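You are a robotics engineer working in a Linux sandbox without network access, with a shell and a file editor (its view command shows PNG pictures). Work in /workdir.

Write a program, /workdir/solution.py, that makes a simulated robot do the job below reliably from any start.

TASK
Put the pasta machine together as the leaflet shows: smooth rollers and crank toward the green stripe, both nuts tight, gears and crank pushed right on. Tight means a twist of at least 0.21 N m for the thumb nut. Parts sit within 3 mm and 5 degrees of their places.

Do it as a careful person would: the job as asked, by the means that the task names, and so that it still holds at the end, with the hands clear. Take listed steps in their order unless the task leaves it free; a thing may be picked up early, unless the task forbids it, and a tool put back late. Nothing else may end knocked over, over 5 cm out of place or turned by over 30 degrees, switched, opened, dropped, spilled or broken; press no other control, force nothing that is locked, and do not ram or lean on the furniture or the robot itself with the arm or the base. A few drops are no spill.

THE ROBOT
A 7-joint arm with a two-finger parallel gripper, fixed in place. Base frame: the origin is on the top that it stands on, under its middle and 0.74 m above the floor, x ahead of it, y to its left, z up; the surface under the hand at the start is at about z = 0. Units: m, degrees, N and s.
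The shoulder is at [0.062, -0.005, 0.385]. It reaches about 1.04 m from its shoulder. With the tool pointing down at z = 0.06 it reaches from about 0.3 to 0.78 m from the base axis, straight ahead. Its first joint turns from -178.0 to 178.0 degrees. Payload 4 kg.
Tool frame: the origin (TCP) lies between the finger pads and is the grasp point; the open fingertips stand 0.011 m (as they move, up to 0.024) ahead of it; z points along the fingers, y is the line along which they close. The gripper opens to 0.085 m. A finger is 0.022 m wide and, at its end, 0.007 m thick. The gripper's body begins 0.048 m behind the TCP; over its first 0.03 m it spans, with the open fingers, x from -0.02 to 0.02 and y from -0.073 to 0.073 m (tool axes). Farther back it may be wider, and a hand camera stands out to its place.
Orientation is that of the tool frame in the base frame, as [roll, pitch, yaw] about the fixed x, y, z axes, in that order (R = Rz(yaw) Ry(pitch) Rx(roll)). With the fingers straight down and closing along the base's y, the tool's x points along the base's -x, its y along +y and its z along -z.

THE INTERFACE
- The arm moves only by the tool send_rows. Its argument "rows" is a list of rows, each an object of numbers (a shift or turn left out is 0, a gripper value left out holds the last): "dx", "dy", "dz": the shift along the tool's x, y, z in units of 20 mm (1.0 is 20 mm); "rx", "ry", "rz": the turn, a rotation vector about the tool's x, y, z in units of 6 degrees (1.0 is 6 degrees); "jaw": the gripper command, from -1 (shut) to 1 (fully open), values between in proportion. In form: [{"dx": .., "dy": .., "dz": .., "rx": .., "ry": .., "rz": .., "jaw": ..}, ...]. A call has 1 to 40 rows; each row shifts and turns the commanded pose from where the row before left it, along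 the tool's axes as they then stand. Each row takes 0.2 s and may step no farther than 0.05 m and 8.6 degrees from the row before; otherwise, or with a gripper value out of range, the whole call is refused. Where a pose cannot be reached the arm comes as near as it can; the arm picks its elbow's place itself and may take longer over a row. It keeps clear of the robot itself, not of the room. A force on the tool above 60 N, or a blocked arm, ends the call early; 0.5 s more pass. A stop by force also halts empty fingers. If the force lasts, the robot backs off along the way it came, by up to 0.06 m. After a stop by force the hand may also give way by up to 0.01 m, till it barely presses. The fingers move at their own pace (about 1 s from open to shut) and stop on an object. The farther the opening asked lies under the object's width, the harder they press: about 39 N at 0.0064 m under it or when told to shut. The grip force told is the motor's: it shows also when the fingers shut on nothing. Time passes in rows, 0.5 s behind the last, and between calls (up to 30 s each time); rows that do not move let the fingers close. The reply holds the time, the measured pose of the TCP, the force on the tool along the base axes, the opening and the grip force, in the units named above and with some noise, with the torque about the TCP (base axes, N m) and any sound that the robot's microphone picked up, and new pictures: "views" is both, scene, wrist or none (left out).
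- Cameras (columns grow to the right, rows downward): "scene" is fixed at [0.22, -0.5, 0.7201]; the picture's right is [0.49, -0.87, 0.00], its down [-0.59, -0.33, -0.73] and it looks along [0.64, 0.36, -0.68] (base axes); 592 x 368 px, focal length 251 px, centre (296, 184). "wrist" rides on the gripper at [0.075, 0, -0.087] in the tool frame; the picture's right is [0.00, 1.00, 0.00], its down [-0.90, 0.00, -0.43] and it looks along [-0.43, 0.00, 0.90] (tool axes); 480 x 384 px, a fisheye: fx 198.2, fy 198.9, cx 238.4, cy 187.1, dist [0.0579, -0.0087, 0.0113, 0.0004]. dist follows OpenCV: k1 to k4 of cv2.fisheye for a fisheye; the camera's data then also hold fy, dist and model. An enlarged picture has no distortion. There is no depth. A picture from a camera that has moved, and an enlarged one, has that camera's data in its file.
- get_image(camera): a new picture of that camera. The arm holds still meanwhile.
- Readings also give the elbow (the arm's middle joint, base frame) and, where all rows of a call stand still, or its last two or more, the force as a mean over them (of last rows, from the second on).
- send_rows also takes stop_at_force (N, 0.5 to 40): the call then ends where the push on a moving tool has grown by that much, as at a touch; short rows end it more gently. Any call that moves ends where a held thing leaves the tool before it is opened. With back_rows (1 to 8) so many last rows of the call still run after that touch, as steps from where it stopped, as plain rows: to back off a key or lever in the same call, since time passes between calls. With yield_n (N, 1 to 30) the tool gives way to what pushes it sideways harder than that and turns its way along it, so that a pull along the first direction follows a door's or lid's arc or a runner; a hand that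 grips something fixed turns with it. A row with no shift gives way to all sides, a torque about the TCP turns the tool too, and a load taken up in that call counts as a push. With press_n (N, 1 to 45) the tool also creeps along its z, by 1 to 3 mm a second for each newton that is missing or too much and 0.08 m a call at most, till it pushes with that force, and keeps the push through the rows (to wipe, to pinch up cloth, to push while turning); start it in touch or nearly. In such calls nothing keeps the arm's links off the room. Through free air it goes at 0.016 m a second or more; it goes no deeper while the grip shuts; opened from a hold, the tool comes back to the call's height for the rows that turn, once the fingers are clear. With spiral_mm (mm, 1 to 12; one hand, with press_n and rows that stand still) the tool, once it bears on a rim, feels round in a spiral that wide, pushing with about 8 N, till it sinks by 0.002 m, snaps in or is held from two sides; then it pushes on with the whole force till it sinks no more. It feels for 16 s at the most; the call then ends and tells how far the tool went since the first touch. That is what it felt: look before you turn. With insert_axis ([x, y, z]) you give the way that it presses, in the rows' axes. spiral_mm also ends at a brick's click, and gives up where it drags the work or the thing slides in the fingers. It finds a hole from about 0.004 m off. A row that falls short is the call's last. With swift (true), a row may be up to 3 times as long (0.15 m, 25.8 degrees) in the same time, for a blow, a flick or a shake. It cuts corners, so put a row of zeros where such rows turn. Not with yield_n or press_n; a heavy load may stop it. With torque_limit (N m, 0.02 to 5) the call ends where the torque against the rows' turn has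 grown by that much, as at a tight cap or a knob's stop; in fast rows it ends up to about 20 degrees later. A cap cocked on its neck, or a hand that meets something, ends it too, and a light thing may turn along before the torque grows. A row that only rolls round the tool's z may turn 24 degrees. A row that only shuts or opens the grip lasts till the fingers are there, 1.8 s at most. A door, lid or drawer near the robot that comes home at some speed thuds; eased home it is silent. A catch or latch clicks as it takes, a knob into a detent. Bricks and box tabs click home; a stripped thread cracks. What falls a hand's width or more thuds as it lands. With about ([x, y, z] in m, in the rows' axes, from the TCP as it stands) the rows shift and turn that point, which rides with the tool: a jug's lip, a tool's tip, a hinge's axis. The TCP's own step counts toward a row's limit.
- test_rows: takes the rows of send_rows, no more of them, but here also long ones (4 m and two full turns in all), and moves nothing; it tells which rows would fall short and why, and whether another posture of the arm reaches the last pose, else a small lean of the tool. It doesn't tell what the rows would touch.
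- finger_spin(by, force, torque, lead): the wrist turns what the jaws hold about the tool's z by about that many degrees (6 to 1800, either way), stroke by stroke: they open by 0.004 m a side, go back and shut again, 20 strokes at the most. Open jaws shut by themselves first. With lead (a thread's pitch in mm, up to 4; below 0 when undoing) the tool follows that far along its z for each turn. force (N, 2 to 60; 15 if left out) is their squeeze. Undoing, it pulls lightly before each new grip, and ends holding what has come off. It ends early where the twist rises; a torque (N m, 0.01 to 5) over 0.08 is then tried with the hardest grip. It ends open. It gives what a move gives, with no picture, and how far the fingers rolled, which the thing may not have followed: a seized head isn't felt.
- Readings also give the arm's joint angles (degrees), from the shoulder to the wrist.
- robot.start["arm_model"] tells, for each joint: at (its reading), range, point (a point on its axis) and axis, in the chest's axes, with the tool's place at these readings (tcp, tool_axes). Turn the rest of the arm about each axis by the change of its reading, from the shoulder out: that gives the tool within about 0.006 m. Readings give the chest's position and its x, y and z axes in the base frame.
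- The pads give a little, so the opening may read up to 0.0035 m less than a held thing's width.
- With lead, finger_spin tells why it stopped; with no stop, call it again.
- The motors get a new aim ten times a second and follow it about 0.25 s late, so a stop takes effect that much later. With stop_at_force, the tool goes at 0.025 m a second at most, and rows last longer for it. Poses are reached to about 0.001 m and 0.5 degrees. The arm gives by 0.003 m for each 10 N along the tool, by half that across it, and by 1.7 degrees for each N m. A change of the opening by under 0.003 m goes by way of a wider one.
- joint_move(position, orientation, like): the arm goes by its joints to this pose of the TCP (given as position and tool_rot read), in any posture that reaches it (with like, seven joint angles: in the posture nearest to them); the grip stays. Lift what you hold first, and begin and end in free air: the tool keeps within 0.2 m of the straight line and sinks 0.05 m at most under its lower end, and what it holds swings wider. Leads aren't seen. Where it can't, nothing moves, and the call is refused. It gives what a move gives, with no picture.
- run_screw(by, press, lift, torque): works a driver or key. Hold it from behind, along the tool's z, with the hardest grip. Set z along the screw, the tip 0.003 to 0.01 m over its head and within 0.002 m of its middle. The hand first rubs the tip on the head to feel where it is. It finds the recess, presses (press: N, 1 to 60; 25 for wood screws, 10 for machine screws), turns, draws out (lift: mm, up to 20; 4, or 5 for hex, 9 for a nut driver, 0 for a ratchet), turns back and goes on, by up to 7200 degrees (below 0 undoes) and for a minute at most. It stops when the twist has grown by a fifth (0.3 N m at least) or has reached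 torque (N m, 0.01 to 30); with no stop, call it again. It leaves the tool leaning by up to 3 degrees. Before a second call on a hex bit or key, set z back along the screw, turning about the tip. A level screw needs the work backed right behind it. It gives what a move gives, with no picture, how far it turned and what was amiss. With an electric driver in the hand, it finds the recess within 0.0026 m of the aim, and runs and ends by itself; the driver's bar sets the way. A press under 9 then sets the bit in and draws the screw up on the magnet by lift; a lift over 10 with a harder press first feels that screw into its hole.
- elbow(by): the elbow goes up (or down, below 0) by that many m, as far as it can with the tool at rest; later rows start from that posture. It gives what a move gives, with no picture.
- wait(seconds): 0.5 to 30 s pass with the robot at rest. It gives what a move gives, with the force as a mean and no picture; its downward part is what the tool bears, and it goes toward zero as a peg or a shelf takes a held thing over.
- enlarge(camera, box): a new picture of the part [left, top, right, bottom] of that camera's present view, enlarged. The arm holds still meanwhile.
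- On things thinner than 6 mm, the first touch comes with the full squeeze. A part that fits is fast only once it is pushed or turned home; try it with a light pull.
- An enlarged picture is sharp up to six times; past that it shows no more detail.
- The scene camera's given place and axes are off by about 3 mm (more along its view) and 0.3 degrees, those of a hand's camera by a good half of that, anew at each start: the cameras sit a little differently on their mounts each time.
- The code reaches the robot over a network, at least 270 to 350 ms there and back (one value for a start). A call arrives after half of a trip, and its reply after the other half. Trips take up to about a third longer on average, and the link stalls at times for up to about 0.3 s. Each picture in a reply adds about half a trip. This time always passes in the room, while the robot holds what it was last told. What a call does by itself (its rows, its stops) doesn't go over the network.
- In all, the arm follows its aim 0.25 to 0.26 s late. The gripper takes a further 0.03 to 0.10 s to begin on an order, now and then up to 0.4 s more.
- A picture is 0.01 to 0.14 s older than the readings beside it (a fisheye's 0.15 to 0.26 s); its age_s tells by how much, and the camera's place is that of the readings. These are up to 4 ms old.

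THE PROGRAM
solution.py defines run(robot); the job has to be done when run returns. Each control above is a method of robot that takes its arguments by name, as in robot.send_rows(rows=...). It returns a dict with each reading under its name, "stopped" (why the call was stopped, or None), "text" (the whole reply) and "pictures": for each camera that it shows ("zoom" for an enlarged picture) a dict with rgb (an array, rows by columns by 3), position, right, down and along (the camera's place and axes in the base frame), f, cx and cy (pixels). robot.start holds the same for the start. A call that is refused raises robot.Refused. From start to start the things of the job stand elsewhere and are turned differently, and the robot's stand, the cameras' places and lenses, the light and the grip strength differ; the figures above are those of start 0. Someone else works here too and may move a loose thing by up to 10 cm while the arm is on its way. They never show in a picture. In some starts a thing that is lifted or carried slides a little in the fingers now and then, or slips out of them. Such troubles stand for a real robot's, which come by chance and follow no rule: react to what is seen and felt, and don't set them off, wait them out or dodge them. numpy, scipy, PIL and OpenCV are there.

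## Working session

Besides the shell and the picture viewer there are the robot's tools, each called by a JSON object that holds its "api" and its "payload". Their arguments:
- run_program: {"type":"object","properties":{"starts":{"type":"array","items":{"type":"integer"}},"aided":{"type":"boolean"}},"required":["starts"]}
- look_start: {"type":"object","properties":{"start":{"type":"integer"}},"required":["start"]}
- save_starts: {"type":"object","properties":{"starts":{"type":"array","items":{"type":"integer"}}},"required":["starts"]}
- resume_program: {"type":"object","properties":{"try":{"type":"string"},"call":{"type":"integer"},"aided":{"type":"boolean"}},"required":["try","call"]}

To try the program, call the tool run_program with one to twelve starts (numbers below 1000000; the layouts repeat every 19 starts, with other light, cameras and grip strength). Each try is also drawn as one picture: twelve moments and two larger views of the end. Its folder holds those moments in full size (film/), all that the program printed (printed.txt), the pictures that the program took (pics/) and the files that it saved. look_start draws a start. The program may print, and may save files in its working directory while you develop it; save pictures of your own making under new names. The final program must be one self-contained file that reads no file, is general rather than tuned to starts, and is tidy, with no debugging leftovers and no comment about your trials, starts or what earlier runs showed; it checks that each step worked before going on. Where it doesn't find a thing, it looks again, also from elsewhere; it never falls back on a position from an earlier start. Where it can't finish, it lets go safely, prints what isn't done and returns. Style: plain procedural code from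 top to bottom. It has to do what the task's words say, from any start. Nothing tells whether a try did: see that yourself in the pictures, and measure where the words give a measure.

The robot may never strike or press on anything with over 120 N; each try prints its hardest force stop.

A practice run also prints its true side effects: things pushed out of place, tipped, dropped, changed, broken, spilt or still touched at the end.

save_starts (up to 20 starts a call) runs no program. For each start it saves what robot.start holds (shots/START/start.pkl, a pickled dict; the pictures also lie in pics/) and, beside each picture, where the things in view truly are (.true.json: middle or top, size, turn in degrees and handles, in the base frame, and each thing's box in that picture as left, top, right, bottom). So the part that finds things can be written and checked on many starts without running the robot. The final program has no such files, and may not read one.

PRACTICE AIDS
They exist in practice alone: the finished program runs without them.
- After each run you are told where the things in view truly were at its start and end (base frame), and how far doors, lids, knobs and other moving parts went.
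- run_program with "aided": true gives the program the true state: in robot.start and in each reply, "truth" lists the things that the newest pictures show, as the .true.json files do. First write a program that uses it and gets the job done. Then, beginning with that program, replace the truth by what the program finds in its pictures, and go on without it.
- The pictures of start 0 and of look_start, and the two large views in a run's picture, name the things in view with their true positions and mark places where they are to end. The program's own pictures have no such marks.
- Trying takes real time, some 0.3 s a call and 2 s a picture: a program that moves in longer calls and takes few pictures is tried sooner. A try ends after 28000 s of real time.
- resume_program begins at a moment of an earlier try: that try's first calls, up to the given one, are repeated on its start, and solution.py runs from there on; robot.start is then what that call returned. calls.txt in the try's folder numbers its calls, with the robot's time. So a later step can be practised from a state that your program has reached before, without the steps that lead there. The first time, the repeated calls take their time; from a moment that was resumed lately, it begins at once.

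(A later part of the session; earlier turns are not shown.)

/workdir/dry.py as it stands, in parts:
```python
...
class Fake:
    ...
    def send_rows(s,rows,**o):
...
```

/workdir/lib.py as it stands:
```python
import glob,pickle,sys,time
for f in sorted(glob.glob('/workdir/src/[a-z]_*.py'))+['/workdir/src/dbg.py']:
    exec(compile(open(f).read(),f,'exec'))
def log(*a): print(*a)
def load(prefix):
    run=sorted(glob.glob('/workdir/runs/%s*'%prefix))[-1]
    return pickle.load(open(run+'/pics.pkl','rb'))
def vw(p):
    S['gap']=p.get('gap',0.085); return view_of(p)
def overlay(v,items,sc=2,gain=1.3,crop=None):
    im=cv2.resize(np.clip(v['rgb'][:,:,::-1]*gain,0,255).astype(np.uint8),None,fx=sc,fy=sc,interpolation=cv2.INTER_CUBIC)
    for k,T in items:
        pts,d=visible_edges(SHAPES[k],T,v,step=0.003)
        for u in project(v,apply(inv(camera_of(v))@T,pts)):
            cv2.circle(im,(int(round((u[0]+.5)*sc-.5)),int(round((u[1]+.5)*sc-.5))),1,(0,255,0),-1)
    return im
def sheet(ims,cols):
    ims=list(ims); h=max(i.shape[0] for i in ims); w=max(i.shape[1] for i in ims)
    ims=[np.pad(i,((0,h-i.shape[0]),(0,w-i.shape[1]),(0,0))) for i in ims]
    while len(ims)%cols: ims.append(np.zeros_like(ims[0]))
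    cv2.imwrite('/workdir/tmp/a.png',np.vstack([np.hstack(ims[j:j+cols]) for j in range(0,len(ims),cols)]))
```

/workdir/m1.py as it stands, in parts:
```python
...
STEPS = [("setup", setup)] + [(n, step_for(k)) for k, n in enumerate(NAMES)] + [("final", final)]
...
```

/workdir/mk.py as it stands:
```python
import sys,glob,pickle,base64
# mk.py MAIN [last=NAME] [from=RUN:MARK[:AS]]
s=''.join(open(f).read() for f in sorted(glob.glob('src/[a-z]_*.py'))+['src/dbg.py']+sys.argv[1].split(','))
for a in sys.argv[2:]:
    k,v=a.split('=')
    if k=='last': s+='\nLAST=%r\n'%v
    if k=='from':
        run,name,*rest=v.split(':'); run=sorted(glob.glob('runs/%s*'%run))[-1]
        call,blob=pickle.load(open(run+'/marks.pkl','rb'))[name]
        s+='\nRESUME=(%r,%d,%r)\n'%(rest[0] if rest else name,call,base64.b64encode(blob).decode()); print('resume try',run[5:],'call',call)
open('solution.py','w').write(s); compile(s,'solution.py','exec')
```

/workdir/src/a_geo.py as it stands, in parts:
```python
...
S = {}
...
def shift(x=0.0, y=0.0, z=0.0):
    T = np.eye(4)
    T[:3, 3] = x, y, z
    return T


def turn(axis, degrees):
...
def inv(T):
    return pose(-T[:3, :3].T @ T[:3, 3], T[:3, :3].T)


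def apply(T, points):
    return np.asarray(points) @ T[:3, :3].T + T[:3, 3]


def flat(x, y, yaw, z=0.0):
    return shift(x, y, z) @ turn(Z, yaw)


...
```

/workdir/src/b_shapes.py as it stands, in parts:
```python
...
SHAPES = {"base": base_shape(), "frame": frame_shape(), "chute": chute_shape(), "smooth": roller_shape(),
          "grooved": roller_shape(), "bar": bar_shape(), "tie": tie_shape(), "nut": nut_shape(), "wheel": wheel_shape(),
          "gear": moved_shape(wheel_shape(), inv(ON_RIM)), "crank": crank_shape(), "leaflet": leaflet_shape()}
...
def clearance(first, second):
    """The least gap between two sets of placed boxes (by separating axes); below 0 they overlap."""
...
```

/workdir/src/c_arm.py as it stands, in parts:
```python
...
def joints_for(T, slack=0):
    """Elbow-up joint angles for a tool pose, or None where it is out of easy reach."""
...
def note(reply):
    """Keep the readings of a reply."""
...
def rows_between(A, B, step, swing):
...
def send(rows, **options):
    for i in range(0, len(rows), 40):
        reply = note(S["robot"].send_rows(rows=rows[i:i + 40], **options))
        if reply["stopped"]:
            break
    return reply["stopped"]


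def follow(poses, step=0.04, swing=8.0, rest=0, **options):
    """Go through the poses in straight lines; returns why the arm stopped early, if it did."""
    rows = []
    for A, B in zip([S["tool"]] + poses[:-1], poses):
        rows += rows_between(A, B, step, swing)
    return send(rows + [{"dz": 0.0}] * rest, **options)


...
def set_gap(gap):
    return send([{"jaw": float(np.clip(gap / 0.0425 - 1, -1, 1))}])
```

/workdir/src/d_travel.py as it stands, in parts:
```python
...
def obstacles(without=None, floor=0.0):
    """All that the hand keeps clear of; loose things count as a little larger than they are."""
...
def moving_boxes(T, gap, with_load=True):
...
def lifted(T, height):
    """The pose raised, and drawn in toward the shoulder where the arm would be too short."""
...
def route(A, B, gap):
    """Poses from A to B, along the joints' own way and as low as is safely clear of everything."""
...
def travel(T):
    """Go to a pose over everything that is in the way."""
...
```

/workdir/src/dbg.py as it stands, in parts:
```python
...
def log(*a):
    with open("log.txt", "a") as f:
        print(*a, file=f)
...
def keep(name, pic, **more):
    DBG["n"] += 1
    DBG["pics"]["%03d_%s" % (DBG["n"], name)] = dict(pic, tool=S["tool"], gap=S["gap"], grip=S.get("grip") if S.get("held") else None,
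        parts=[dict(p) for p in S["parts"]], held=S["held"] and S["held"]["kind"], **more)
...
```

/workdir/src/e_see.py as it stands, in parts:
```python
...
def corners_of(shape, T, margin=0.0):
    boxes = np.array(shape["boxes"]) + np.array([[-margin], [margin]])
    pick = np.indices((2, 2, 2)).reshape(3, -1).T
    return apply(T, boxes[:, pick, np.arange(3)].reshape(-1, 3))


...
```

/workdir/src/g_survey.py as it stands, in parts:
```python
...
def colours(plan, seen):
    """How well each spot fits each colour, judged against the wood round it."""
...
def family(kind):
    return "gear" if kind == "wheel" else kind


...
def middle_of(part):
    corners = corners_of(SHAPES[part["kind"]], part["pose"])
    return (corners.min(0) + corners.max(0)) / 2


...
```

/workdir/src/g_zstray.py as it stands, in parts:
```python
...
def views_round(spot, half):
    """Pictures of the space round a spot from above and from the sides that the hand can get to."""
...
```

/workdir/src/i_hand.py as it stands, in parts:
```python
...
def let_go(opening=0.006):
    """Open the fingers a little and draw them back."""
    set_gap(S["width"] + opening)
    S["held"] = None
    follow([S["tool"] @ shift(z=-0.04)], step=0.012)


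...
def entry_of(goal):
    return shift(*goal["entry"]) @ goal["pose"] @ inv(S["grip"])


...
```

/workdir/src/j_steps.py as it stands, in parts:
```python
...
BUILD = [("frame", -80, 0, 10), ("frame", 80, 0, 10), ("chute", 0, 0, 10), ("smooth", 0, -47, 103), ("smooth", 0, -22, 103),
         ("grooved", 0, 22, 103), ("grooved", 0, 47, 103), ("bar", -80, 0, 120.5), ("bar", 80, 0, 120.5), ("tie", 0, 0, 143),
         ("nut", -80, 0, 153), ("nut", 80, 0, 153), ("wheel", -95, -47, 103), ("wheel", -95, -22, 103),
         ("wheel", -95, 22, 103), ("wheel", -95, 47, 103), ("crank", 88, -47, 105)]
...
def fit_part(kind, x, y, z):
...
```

```bash
cd /workdir; cat > x3.py <<'EOF'


class Done(Exception): pass
TN = {"frame": "side frame", "bar": "bearing bar", "chute": "pasta chute", "smooth": "smooth roller", "grooved": "grooved roller",
      "gear": "roller gear", "wheel": "roller gear", "tie": "tie bar", "crank": "roller crank", "nut": "thumb nut"}
HOW = {}


def insert(goal, *a):
    part, frac, tumble = S["held"], HOW["frac"], HOW["tumble"]
    if tumble:
        travel(lifted(S["tool"], 0.1))
        for axis, sign in ((X, 1), (X, -1), (Y, 1), (Y, -1)):
            U = S["tool"] @ turn(axis, sign * tumble)
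            if joints_for(U) is not None and clearance(moving_boxes(U, S["gap"]), obstacles()) > 0.01:
                follow([U]); break
        set_gap(S["width"] + 0.03)
    else:
        path = route(S["tool"], entry_of(goal), S["gap"])
        rows = []
        for P, Q in zip([S["tool"]] + path[:-1], path):
            rows += rows_between(P, Q, 0.035, 7.5)
        k = min(int(frac * len(rows)), len(rows) - 1)
        rows = rows[:k + 3] + [{"dz": 0.0}] * 6
        k += 3 * (frac >= 1)
        rows[k] = dict(rows[k], jaw=float((S["width"] + 0.012) / 0.0425 - 1))
        for i in range(0, len(rows), 40): send(rows[i:i + 40])
    kind = part["kind"]
    where = apply(S["tool"] @ S["grip"], corners_of(SHAPES[kind], np.eye(4)).mean(0))
    S["held"] = None
    S["parts"] = [p for p in S["parts"] if p is not part]
    follow([lifted(S["tool"], 0.08)])
    set_gap(0.085)
    S["robot"].wait(seconds=3)
    reply = note(S["robot"].send_rows(rows=[{"dz": 0.0}], views="both"))
    same = [t for t in reply.get("truth") or [] if t["name"] == TN[kind]]
    known = [middle_of(p) for p in S["parts"] if family(p["kind"]) == family(kind)]
    new = [t for t in same if all(np.linalg.norm(np.array(t["centre"])[:2] - m[:2]) > (0.03 if kind == "crank" else 0.012) for m in known)]
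    spot = np.array(new[0]["centre"]) if new else where * [1, 1, 0]
    keep("scene_" + kind, reply["pictures"]["scene"], truth=new, where=where, spot=spot)
    log("DROP", kind, frac, tumble, np.round(apply(inv(S["machine"]), where) * 1000), "->", np.round(apply(inv(S["machine"]), spot) * 1000), [(t["yaw"], t["tilt"], t["foot_top_z"]) for t in new])
    if spot[2] > -0.05:
        views_round(spot + np.random.uniform(-0.03, 0.03, 3) * [1, 1, 0], 0.15)
    if new:
        corners = corners_of(SHAPES[kind], np.eye(4))
        T = flat(*spot[:2], new[0]["yaw"] + 90 * (kind in ("smooth", "grooved")) - 90 * (kind == "crank"), spot[2]) @ shift(*-(corners.min(0) + corners.max(0)) / 2)
        S["parts"].append({"kind": kind, "pose": T, "fitted": True, "rough": True})
    raise Done


def drops(plan):
    def step():
        for k, frac, tumble in plan:
            HOW.update(frac=frac, tumble=tumble)
            try:
                fit_part(*BUILD[k])
            except Done:
                pass
            except Trouble as e:
                log("trouble", k, e)
                if S["held"]: let_go(0.02)
    return step
STEPS += [("e1", drops([(2, 0.5, 0), (3, 0.4, 0), (5, 0.6, 0), (0, 0.55, 0), (1, 0.85, 0), (7, 0.5, 0), (8, 0, 60), (9, 0.5, 0), (10, 0.5, 0), (11, 0, 55), (16, 0.5, 0)])), ("stop", final),
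          ("e2", drops([(3, 1.0, 0), (4, 0.8, 0), (5, 0.88, 0), (6, 0.75, 0)])), ("stop2", final),
          ("e3", drops([(7, 0.85, 0), (8, 1.0, 0), (9, 0.85, 0), (10, 0.9, 0), (11, 1.0, 0), (12, 1.0, 0), (13, 1.0, 0), (14, 0.6, 0), (16, 1.0, 0)])), ("stop3", final)]
EOF
python3 mk.py m1.py,x3.py last=e1 from=019_start33:frame1:e1
```

```text
resume try 019_start33 call 47
```

{"api": "resume_program", "payload": {"try": "019_start33", "call": 47, "aided": true}}

```text
start 33: the program ran to its end; ended at 944 s after 482 calls; force stops 0; side effects: pm gear0 on the floor; pm nut0 was dropped, not set down; pm side0 was dropped, not set down; pm side1 was dropped, not set down; pm chute was dropped, not set down; pm roller3 was dropped, not set down; picture: runs/020_start33/film.png
truly, at the start (base frame, m): side frame middle [0.627, -0.229, 0.062], turned 142.0 degrees; bearing bar middle [0.666, -0.28, 0.011], turned 133.0 degrees; side frame middle [0.403, -0.01, 0.062], turned 127.0 degrees; bearing bar middle [0.375, 0.066, 0.011], turned 126.0 degrees; pasta chute middle [0.8, -0.368, 0.031], turned -81.0 degrees; smooth roller middle [0.901, -0.197, 0.012], turned 45.0 degrees; roller gear middle [0.739, -0.093, 0.007], turned 129.0 degrees; smooth roller middle [0.832, -0.211, 0.012], turned 45.0 degrees; roller gear middle [0.706, -0.037, 0.007], turned -107.0 degrees; grooved roller middle [0.469, 0.274, 0.012], turned 52.0 degrees; roller gear middle [0.679, 0.021, 0.007], turned 172.0 degrees; grooved roller middle [0.42, 0.212, 0.012], turned 46.0 degrees; roller gear middle [0.614, 0.079, 0.007], turned -124.0 degrees; tie bar middle [0.629, -0.026, 0.005], turned 136.0 degrees; roller crank middle [0.269, 0.133, 0.01], turned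 171.0 degrees; thumb nut middle [0.726, -0.175, 0.007], turned 138.0 degrees
truly, at the end (base frame, m): side frame middle [0.605, -0.186, 0.062], turned 142.0 degrees; bearing bar middle [0.65, -0.266, 0.011], turned 122.0 degrees; side frame middle [0.501, 0.035, 0.031], turned 47.0 degrees; bearing bar middle [0.327, 0.158, 0.011], turned 56.0 degrees; pasta chute middle [0.71, -0.314, 0.042], turned -136.0 degrees; smooth roller middle [0.901, -0.197, 0.012], turned 45.0 degrees; smooth roller middle [0.79, -0.191, 0.012], turned 46.0 degrees; roller gear middle [0.706, -0.037, 0.007], turned -107.0 degrees; grooved roller middle [0.469, 0.274, 0.012], turned 52.0 degrees; roller gear middle [0.679, 0.021, 0.007], turned 172.0 degrees; grooved roller middle [0.52, 0.066, 0.012], turned -133.0 degrees; roller gear middle [0.614, 0.079, 0.007], turned -124.0 degrees; tie bar middle [0.65, -0.028, 0.005], turned 121.0 degrees; roller crank middle [0.243, 0.136, 0.01], turned 162.0 degrees; thumb nut middle [0.724, -0.209, 0.014], turned 56.0 degrees; thumb nut middle [0.541, 0.109, 0.007], turned -26.0 degrees
```

```bash
cd /workdir; grep -E "^DROP|trouble|TROUBLE|stage" runs/020_start33/log.txt; cat runs/020_start33/printed.txt; ls runs/020_start33; grep -c . runs/020_start33/calls.txt; grep -il "side effect" runs/019_start2*/* 2>/dev/null
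```

```text
stage chute None
stage drag-75 (-6.2 -4.4 72.8 | -15.5 14.5 176.0)
DROP chute 0.5 0 [-177.   23.  217.] -> [-274.   34.   42.] [(-136.0, 12, [0.0, 0.084])]
DROP smooth 0.4 0 [-195. -118.  164.] -> [-243. -110.   12.] [(46.0, 90, [0.0, 0.024])]
DROP grooved 0.6 0 [ 74. -48. 213.] -> [128. -86.  12.] [(47.0, 90, [-0.001, 0.025])]
DROP frame 0.55 0 [-110.    8.  275.] -> [-109.   18.   62.] [(140.0, 25, [0.0, 0.124])]
DROP frame 0.85 0 [ 78.  -1. 252.] -> [121. -64.  31.] [(47.0, 89, [0.015, 0.047])]
stage bar None
trouble 7 it could not be taken
trouble 8 it could not be taken
DROP tie 0.5 0 [-15. -54. 204.] -> [ -29. -125.    5.] [(121.0, 180, [0.0, 0.01])]
DROP nut 0.5 0 [-134.  -39.  209.] -> [-209.  -50.   14.] [(56.0, 90, [-0.004, 0.032])]
trouble 11 it could not be taken
stage crank None
stage bar ('(0.0 2.6 41.0 | 0.0 -10.0 -90.0)', '(180.0 -180.0 0.0 | 0.0 0.0 120.0)')
stage crank None
stage bar ('(0.0 2.6 41.0 | 0.0 -10.0 -90.0)', '(180.0 -180.0 0.0 | 0.0 0.0 120.0)')
stage crank None
stage bar ('(0.0 2.6 41.0 | 0.0 -10.0 -90.0)', '(180.0 -180.0 0.0 | 0.0 0.0 120.0)')
stage crank None
stage bar ('(0.0 2.6 41.0 | 0.0 -10.0 -90.0)', '(180.0 -180.0 0.0 | 0.0 0.0 120.0)')
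stage crank None
stage bar ('(0.0 2.6 41.0 | 0.0 -10.0 -90.0)', '(180.0 -180.0 0.0 | 0.0 0.0 120.0)')
stage crank None
stage bar ('(0.0 2.6 41.0 | 0.0 -10.0 -90.0)', '(180.0 -180.0 0.0 | 0.0 0.0 120.0)')
stage crank None
stage bar ('(0.0 2.6 41.0 | 0.0 -10.0 -90.0)', '(180.0 -180.0 0.0 | 0.0 0.0 120.0)')
stage crank None
stage bar ('(0.0 2.6 41.0 | 0.0 -10.0 -90.0)', '(180.0 -180.0 0.0 | 0.0 0.0 120.0)')
stage crank None
stage bar ('(0.0 2.6 41.0 | 0.0 -10.0 -90.0)', '(180.0 -180.0 0.0 | 0.0 0.0 120.0)')
stage crank None
stage bar ('(0.0 2.6 41.0 | 0.0 -10.0 -90.0)', '(180.0 -180.0 0.0 | 0.0 0.0 120.0)')
trouble 16 it could not be taken
calls.txt
film
film.png
log.txt
marks.pkl
pics
pics.pkl
printed.txt
solution.py
529
```

View /workdir/runs/020_start33/film.png

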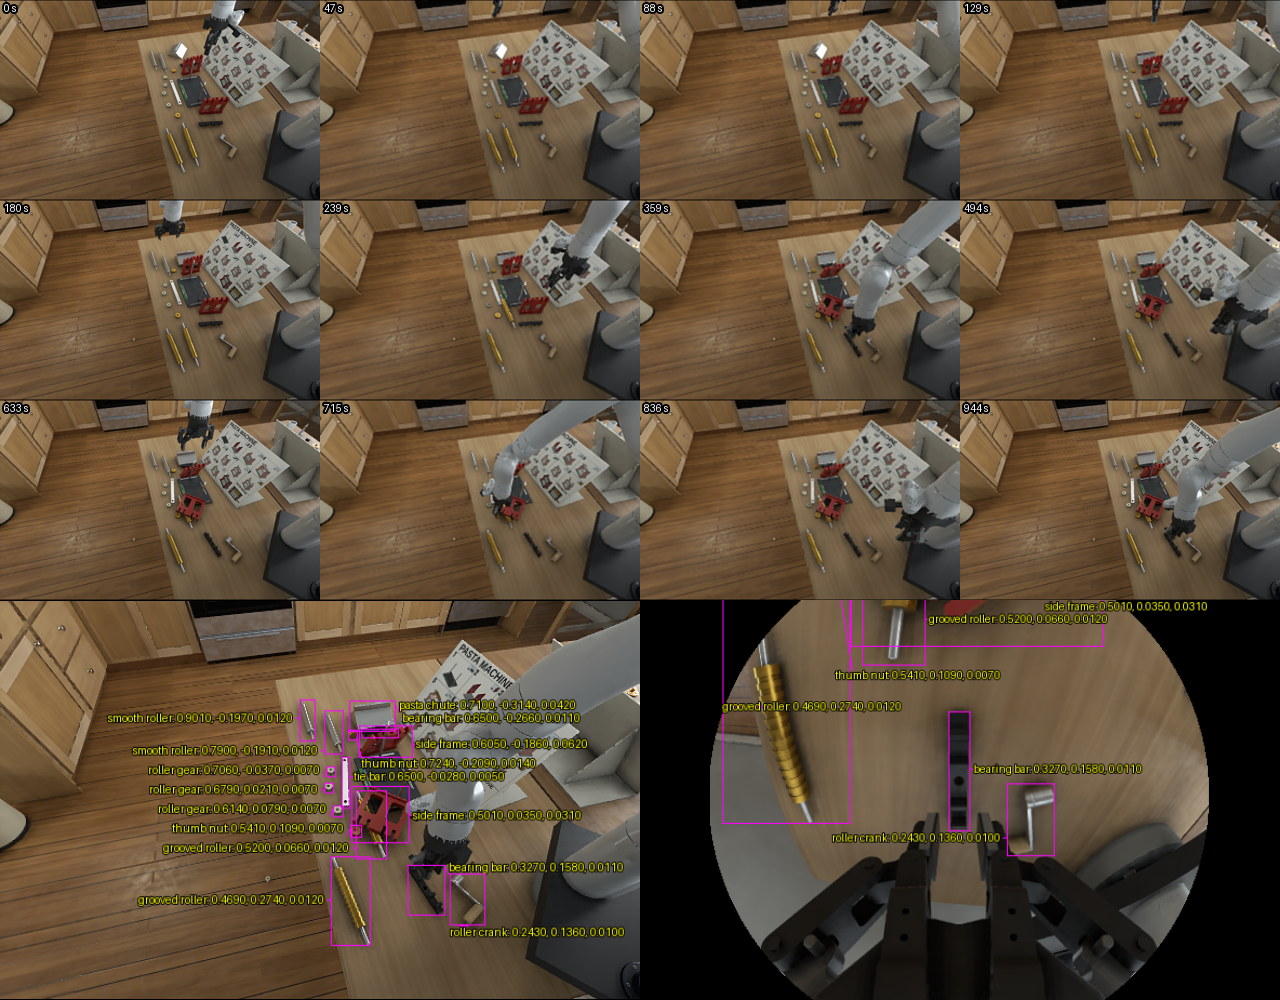

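```bash
cd /workdir; cat > solution.py <<'EOF'
def run(robot):
    robot.wait(seconds=2)
EOF
```

```text
(no output)
```

{"api": "resume_program", "payload": {"try": "019_start20", "call": 88, "aided": true}}

```text
start 20: the program ran to its end; ended at 199 s after 1 calls; force stops 0; side effects: none; picture: runs/021_start20/film.png
truly, at the start (base frame, m): side frame middle [0.362, -0.025, 0.062], turned 40.0 degrees; bearing bar middle [0.223, -0.021, 0.011], turned 34.0 degrees; side frame middle [0.542, 0.233, 0.062], turned 39.0 degrees; bearing bar middle [0.557, 0.366, 0.011], turned 98.0 degrees; pasta chute middle [0.172, -0.173, 0.031], turned -97.0 degrees; smooth roller middle [0.398, -0.271, 0.012], turned -49.0 degrees; roller gear middle [0.562, -0.117, 0.007], turned -143.0 degrees; smooth roller middle [0.402, -0.166, 0.012], turned -40.0 degrees; roller gear middle [0.606, -0.063, 0.007], turned 18.0 degrees; grooved roller middle [0.813, 0.134, 0.012], turned -39.0 degrees; roller gear middle [0.667, 0.123, 0.007], turned 18.0 degrees; grooved roller middle [0.732, 0.257, 0.012], turned -49.0 degrees; roller gear middle [0.629, 0.006, 0.007], turned -108.0 degrees; tie bar middle [0.565, 0.038, 0.005], turned 50.0 degrees; roller crank middle [0.696, 0.33, 0.01], turned 45.0 degrees; thumb nut middle [0.329, -0.145, 0.007], turned 50.0 degrees
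truly, at the end (base frame, m): side frame middle [0.413, 0.039, 0.072], turned -135.0 degrees; bearing bar middle [0.223, -0.021, 0.011], turned 34.0 degrees; side frame middle [0.526, 0.153, 0.072], turned -135.0 degrees; bearing bar middle [0.557, 0.366, 0.011], turned 98.0 degrees; pasta chute middle [0.172, -0.173, 0.031], turned -97.0 degrees; smooth roller middle [0.398, -0.271, 0.012], turned -49.0 degrees; roller gear middle [0.562, -0.117, 0.007], turned -143.0 degrees; smooth roller middle [0.402, -0.166, 0.012], turned -40.0 degrees; roller gear middle [0.606, -0.063, 0.007], turned 18.0 degrees; grooved roller middle [0.813, 0.134, 0.012], turned -39.0 degrees; roller gear middle [0.667, 0.123, 0.007], turned 18.0 degrees; grooved roller middle [0.732, 0.257, 0.012], turned -49.0 degrees; roller gear middle [0.629, 0.006, 0.007], turned -108.0 degrees; tie bar middle [0.565, 0.038, 0.005], turned 50.0 degrees; roller crank middle [0.696, 0.33, 0.01], turned 45.0 degrees; thumb nut middle [0.329, -0.145, 0.007], turned 50.0 degrees
```

```bash
cd /workdir; sed -n '/MARK roller3/,/MARK gear2/p' runs/019_start33/log.txt | grep -v "still\|  part" | cut -c1-135 | awk '{ if ($0 ~ /^    #/) { sub(/ M \[[^]]*\]/,""); sub(/ q .*/,""); } print }' | awk '/^    #/ { if ($0 ~ /\/0$/ ) next } {print}' | head -120
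```

```text
== MARK roller3 call 194 real 453
plan grooved (303.5 -130.7 0.0 | 0.0 0.0 0.8) ('(0.0 -0.0 30.3 | 0.0 -0.0 180.0)', '(0.0 22.0 103.0 | 0.0 0.0 180.0)')
  close grooved (-0.1 -0.2 0.0 | 0.0 0.0 -0.4) 0.73
    #201 t406 (305.4 -130.5 32.6 | -0.4 0.1 -179.4) F [-0.1 -1.1  3.5] g23.4/29
    #202 t408 (303.0 -128.9 54.9 | -0.4 0.1 -179.5) F [ 0.3  0.7 -2.9] g23.4/29
    #203 t411 (303.1 -128.9 55.3 | -0.5 0.1 -179.4) F [-0.8  0.4 -1.9] g23.4/29
    #204 t420 (23.0 -6.8 228.4 | -0.2 -0.0 19.3) F [ 0.3  0.1 -2.2] g23.4/29
    #205 t422 (-3.0 22.8 176.2 | -0.2 -0.0 0.2) F [-0.1 -1.3 -2.4] g23.4/29
  held grooved (-0.3 0.0 0.2 | 0.0 -0.0 0.0) 0.60
    #207 t423 (-2.8 21.9 176.9 | -0.2 0.0 -0.3) F [ 0.1  0.3 -2.1] g23.4/29
    #208 t424 (-1.9 21.7 176.5 | 0.1 -0.1 0.0) F [ 0.2 -0.4 -2.8] g23.4/29
    #209 t426 (-1.8 22.0 167.8 | 0.1 -0.1 0.0) F [-1.5  0.2 -1.4] g23.4/29
    #210 t428 (-0.7 21.9 160.0 | 0.1 0.1 0.0) F [-1.6  0.6 -2.8] g23.4/29
    #211 t430 (-0.6 21.3 150.6 | 0.1 -0.1 0.0) F [-0.1  0.1 -2.3] g23.4/29
    #212 t431 (-0.5 21.1 139.3 | 0.1 0.0 0.0) F [-0.7 -0.6 -2.4] g23.4/29
    #213 t433 (-0.7 21.2 135.8 | 0.1 -0.1 0.0) F [-0.4  0.8 -1.9] g23.4/30
  in 1.0 True
  seat grooved (-1.3 0.7 1.0 | -0.1 0.1 0.0)
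  check grooved (0.6 -0.7 -3.0 | 0.0 0.0 0.0) 0.77
== MARK roller4 call 217 real 510
plan grooved (313.8 -211.1 0.0 | 0.0 0.0 5.6) ('(-0.0 3.2 32.0 | -9.0 0.0 0.0)', '(0.0 40.1 111.2 | -35.0 0.0 0.0)')
  close grooved (-0.1 2.2 0.0 | 0.0 0.0 0.7) 0.64
    #226 t458 (311.8 -206.0 30.4 | -8.9 -0.2 6.1) F [ 1.9 -0.8  0.6] g24.0/29
    #227 t460 (312.1 -205.4 58.2 | -8.9 -0.1 6.1) F [ 0.2 -0.4 -2.6] g24.0/28
    #228 t466 (-0.9 60.0 170.3 | -44.2 -0.3 -0.1) F [ 0.3  0.  -1.9] g24.0/28
  held grooved (0.3 -0.0 0.2 | -0.0 -0.1 0.0) 0.67
    #230 t467 (-0.9 59.7 167.8 | -44.2 -0.3 -0.1) F [-1.1 -0.5 -2.3] g24.0/29
    #231 t469 (-1.9 59.3 157.5 | -44.2 -0.3 -0.1) F [-0.1  0.4 -2.3] g24.0/28
    #232 t471 (-1.0 59.7 151.9 | -44.2 -0.3 -0.1) F [-0.8 -0.1 -1.5] g24.0/29
    #233 t473 (-1.5 59.0 137.4 | -44.1 -0.3 0.1) F [-0.1  2.6 -1.6] g24.0/29
    #234 t474 (-1.1 59.2 133.6 | -44.1 -0.3 0.0) F [-0.4  0.1 -2.3] g24.0/29
  in -0.8 False
  seat grooved (0.4 -0.2 -1.1 | -0.1 -0.2 -0.2)
    #235 t475 (-0.9 58.9 133.2 | -44.0 -0.1 0.0) F [-0.9  1.9 -1. ] g30.7/1
  check grooved (-0.1 0.4 0.0 | 0.0 0.0 0.0) 0.74
== MARK bar1 call 238 real 553
plan bar (-219.0 41.6 0.0 | 0.0 0.0 -2.2) ('(-0.0 -0.0 39.4 | 0.0 -0.0 90.0)', '(-80.0 -0.0 120.5 | 0.0 0.0 0.0)')
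  close bar (0.4 -0.4 0.0 | 0.0 0.0 0.0) 0.90
    #245 t493 (-220.2 40.6 38.8 | -0.2 0.3 87.8) F [-0.1 -0.6 -0.1] g16.3/29
    #246 t494 (-217.1 40.0 65.3 | -0.3 0.3 87.8) F [ 0.4 -0.5 -0.9] g16.3/29
    #247 t499 (-80.8 -0.9 216.2 | -0.0 0.1 90.0) F [ 0.1  0.  -0.5] g16.3/29
  held bar (-0.0 0.0 0.2 | -0.0 -0.0 -0.0) 0.77
    #249 t500 (-79.6 -0.3 217.4 | -0.0 0.1 90.0) F [ 0.9  0.1 -0.2] g16.3/29
    #250 t501 (-79.7 -1.2 216.8 | -0.1 0.1 90.0) F [-0.8  0.5  0.3] g16.3/28
    #251 t503 (-80.0 -0.8 198.7 | 0.5 0.4 90.0) F [ 0.  -0.6 -0.6] g16.3/29
    #252 t505 (-80.3 -1.1 192.0 | 0.4 0.4 90.0) F [-0.4 -0.2 -1.2] g16.3/29
    #253 t506 (-80.8 -0.4 177.8 | 0.4 0.4 90.0) F [ 1.  -0.1 -0.1] g16.3/29
    #254 t508 (-80.5 -1.5 172.0 | 0.4 0.4 90.0) F [0.5 0.2 0. ] g16.3/29
    #255 t509 (-79.7 -1.7 162.8 | 0.5 0.4 90.0) F [ 0.4  0.7 -0.1] g16.3/29
    #256 t511 (-80.7 -0.7 159.5 | 0.4 0.4 90.0) F [0.5 0.5 0.2] g16.3/29
  in 0.4 True
  seat bar (-1.0 -0.2 0.4 | -0.1 0.4 0.0)
  check bar (-0.6 -0.9 -0.6 | 0.0 0.0 0.0) 0.89
== MARK bar2 call 260 real 595
plan bar (230.9 4.2 0.0 | 0.0 0.0 171.0) ('(0.0 2.6 41.0 | 0.0 -10.0 -90.0)', '(80.0 0.0 120.5 | 0.0 0.0 180.0)')
  close bar (-0.7 0.2 0.0 | 0.0 0.0 0.1) 0.82
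    #267 t529 (229.6 1.1 41.8 | -0.1 -9.9 81.3) F [-0.3 -0.9 -0.3] g16.2/29
    #268 t530 (230.3 1.0 66.1 | -0.1 -9.9 81.3) F [-0.8 -0.4 -0.3] g16.2/29
    #269 t534 (80.0 -3.7 218.1 | 0.2 -10.0 89.6) F [-0.2  0.6 -0.3] g16.2/29
  held bar (-0.5 0.0 0.3 | 0.0 0.1 -0.0) 0.83
    #271 t536 (80.1 -2.7 219.5 | 0.2 -10.0 90.1) F [ 0.6  0.9 -0.3] g16.2/29
    #272 t538 (81.0 -2.7 203.8 | 0.2 -10.0 90.1) F [ 0.1 -0.2  0.3] g16.2/28
    #273 t540 (79.8 -4.1 193.8 | 0.2 -10.0 90.1) F [-0.1 -0.2 -0.7] g16.2/28
    #274 t541 (80.5 -3.4 180.6 | 0.2 -10.0 90.1) F [-1.3 -0.1  0.1] g16.2/29
    #275 t543 (81.1 -4.0 173.4 | 0.2 -10.0 90.1) F [-0.4  0.3 -0.7] g16.2/29
    #276 t544 (81.1 -3.7 167.2 | 0.2 -10.0 90.1) F [-0.4 -0.5  0.1] g16.2/29
    #277 t546 (80.2 -3.1 162.3 | -0.0 -10.0 90.1) F [0.7 0.7 0.3] g16.2/29
  in 0.1 True
  seat bar (-0.2 -0.0 0.1 | -0.1 0.0 0.1)
  check bar (-0.3 -0.3 -0.3 | 0.0 0.0 0.0) 0.91
== MARK tie call 281 real 632
plan tie (379.8 -58.9 0.0 | 0.0 0.0 -0.3) ('(-2.6 0.0 27.7 | 0.0 -10.0 0.0)', '(0.0 0.0 143.0 | 0.0 0.0 0.0)')
  close tie (0.8 -0.3 0.0 | 0.0 0.0 0.1) 0.94
    #289 t568 (379.3 -61.1 27.6 | -0.0 -10.3 -0.2) F [0.5 0.2 0.6] g17.9/29
    #290 t569 (378.8 -59.0 53.6 | -0.0 -10.2 -0.2) F [ 0.3 -0.7 -0.8] g17.9/29
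    #291 t575 (0.3 -1.1 203.6 | 0.2 -10.3 0.0) F [ 1.3  0.4 -0.2] g17.9/29
  held tie (-0.3 0.0 0.2 | -0.0 0.1 -0.0) 0.80
    #293 t577 (-1.1 -0.1 205.0 | 0.2 -10.3 0.0) F [-0.3  0.1 -1.1] g17.9/29
    #294 t578 (-0.9 -0.2 201.2 | 0.2 -10.3 0.0) F [ 0.1  0.5 -1.2] g17.9/29
    #295 t580 (-0.2 0.8 193.7 | 0.1 -10.2 0.1) F [-0.6 -1.1 -0.7] g17.9/29
    #296 t582 (-0.0 1.1 177.3 | 0.0 -10.2 0.0) F [ 0.2 -2.2  0.4] g17.9/29
    #297 t584 (-0.7 1.0 170.3 | -0.1 -10.5 -0.1) F [ 0.3 -0.8  0.5] g17.9/30
  in 0.1 True
  seat tie (0.5 1.0 0.1 | -0.1 -0.2 -0.1)
  check tie (0.8 0.8 -0.5 | 0.0 0.0 0.0) 0.99
== MARK nut1 call 301 real 676
plan nut (-187.3 -74.9 0.0 | 0.0 0.0 0.0) ('(-0.0 0.0 27.0 | 0.0 -0.0 0.0)', '(-80.0 -0.0 153.0 | 0.0 0.0 0.0)')
  close nut (-0.0 -0.7 0.0 | 0.0 0.0 0.0) 0.75
    #308 t600 (-186.8 -76.6 25.6 | 0.3 -0.1 0.2) F [0.2 1.2 1.1] g28.0/29
    #309 t602 (-188.2 -77.6 52.9 | 0.3 0.0 0.1) F [ 0.4 -0.8 -0.2] g28.0/29
    #310 t606 (-75.9 1.7 202.2 | -0.3 0.1 0.1) F [-0.6 -0.2 -0.3] g28.0/29
    #311 t608 (-80.9 -1.0 202.7 | 0.2 0.0 0.1) F [-0.4 -0.1 -1. ] g28.0/29
  held nut (0.4 -0.0 0.3 | 0.0 -0.0 -0.0) 0.65
    #313 t609 (-80.1 -0.2 204.1 | 0.2 0.0 0.1) F [ 0.4  0.4 -0.8] g28.0/29
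    #314 t611 (-80.1 -0.0 203.7 | -0.3 0.1 -0.4) F [ 0.4 -0.5 -0.4] g28.0/29
    #315 t612 (-80.1 0.0 198.7 | -0.3 0.1 -0.4) F [-0.1 -0.3 -0.4] g28.0/28
    #316 t614 (-80.0 -0.4 191.0 | -0.3 0.0 -0.4) F [ 0.6 -0.4 -0.7] g28.0/29
    #317 t616 (-79.4 -0.5 186.3 | -0.1 0.1 -0.4) F [-0.4 -0.6 -0.2] g28.0/29
  in 8.1 True
  seat nut (0.2 -0.5 8.1 | -0.1 0.0 -0.4)
  nut over 0.006101767499109234 
  nut over 0.0024029209255939654 
  nut over 0.0008091723149166175 the twist at the wrist rose to the torque asked for
  check nut (-0.4 -0.8 0.5 | 0.0 0.0 0.0) 0.74
== MARK nut2 call 323 real 1007
plan nut (145.3 -143.6 0.0 | 0.0 0.0 0.0) ('(-0.0 0.0 27.0 | 0.0 -0.0 0.0)', '(80.0 0.0 153.0 | 0.0 0.0 0.0)')
  close nut (0.2 -0.3 0.0 | 0.0 0.0 0.0) 0.79
    #330 t818 (145.2 -143.7 25.5 | -0.0 -0.1 0.1) F [ 0.7 -0.6  0.3] g28.2/28
    #331 t819 (146.1 -143.3 51.8 | -0.0 -0.1 0.2) F [-0.3 -0.   0.2] g26.4/2
    #332 t821 (144.6 -144.8 57.3 | -0.4 0.1 0.1) F [-0.6 -2.7  2.4] g0.0/23
    #333 t822 (146.4 -141.6 53.7 | 0.1 -0.2 0.1) F [-0.4 -0.4 -0.1] g0.0/23
DROPPED nut
    #336 t824 (146.6 -143.3 112.5 | 0.0 -0.1 0.1) F [ 0.6  1.3 -1.2] g0.0/23
plan nut (146.6 -145.2 0.0 | 0.0 0.0 0.0) ('(-0.0 0.0 27.0 | 0.0 -0.0 0.0)', '(80.0 0.0 153.0 | 0.0 0.0 0.0)')
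  close nut (-0.2 -0.0 0.0 | 0.0 0.0 0.0) 0.74
    #362 t880 (146.1 -144.5 27.1 | -0.4 0.0 -0.3) F [ 0.  -0.1  1. ] g27.3/29
    #363 t882 (144.7 -146.0 53.7 | -0.4 0.0 -0.3) F [ 1.6 -0.4 -1.5] g27.3/29
    #364 t886 (81.9 0.9 206.2 | 0.2 0.1 0.1) F [-0.3 -0.1 -0.6] g27.3/29
  held nut (0.0 0.0 0.0 | -0.0 -0.1 0.0) 0.76
    #366 t887 (80.7 -0.8 205.9 | 0.2 0.1 0.1) F [ 0.2 -1.6  0.2] g27.3/29
```

```bash
cd /workdir
cat > t16.py <<'EOF'
exec(open('lib.py').read())
P=load(sys.argv[1]); S['mount']=P['info']['mount']; S['wood']=P['info']['wood']
TINTS = {"frame": "red", "chute": "grey", "smooth": "metal", "tie": "metal", "crank": "metal", "grooved": "brass", "nut": "brass", "bar": "dark", "gear": "ivory","wheel":"ivory"}
ims=[];kind=None;n=0
for k,p in P.items():
    if '_scene_' in k: kind=k.split('_')[-1]; n=0
    if '_round' in k:
        n+=1
        if n>int(sys.argv[2]): continue
        rgb=cv2.resize(p['rgb'],(240,240),interpolation=cv2.INTER_AREA).astype(np.float32)
        c=colours(rgb,np.ones((240,240),bool))[TINTS[kind]]
        a=rgb[:,:,::-1].astype(np.uint8).copy(); cv2.putText(a,k+kind,(2,12),0,0.4,(0,255,255),1)
        ims.append(np.hstack([a,cv2.cvtColor((np.clip(c,0,1)*255).astype(np.uint8),cv2.COLOR_GRAY2BGR)]))
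print(len(ims)); sheet(ims,int(sys.argv[2]))
EOF
python3 t16.py 020 4; python3 -c "
import pickle
P=pickle.load(open('runs/020_start33/pics.pkl','rb')); print([k for k in P if 'round' in k or 'scene_' in k]); print({P[k]['rgb'].shape for k in P if 'round' in k})"
```

```text
28
['004_scene_chute', '005_round', '006_round', '007_round', '008_round', '009_round', '012_scene_smooth', '013_round', '014_round', '015_round', '016_round', '017_round', '020_scene_grooved', '021_round', '022_round', '023_round', '024_round', '025_round', '028_scene_frame', '029_round', '030_round', '031_round', '032_round', '033_round', '036_scene_frame', '037_round', '038_round', '039_round', '040_round', '041_round', '092_scene_tie', '093_round', '094_round', '095_round', '096_round', '097_round', '100_scene_nut', '101_round', '102_round', '103_round', '104_round', '105_round']
{(480, 480, 3)}
```

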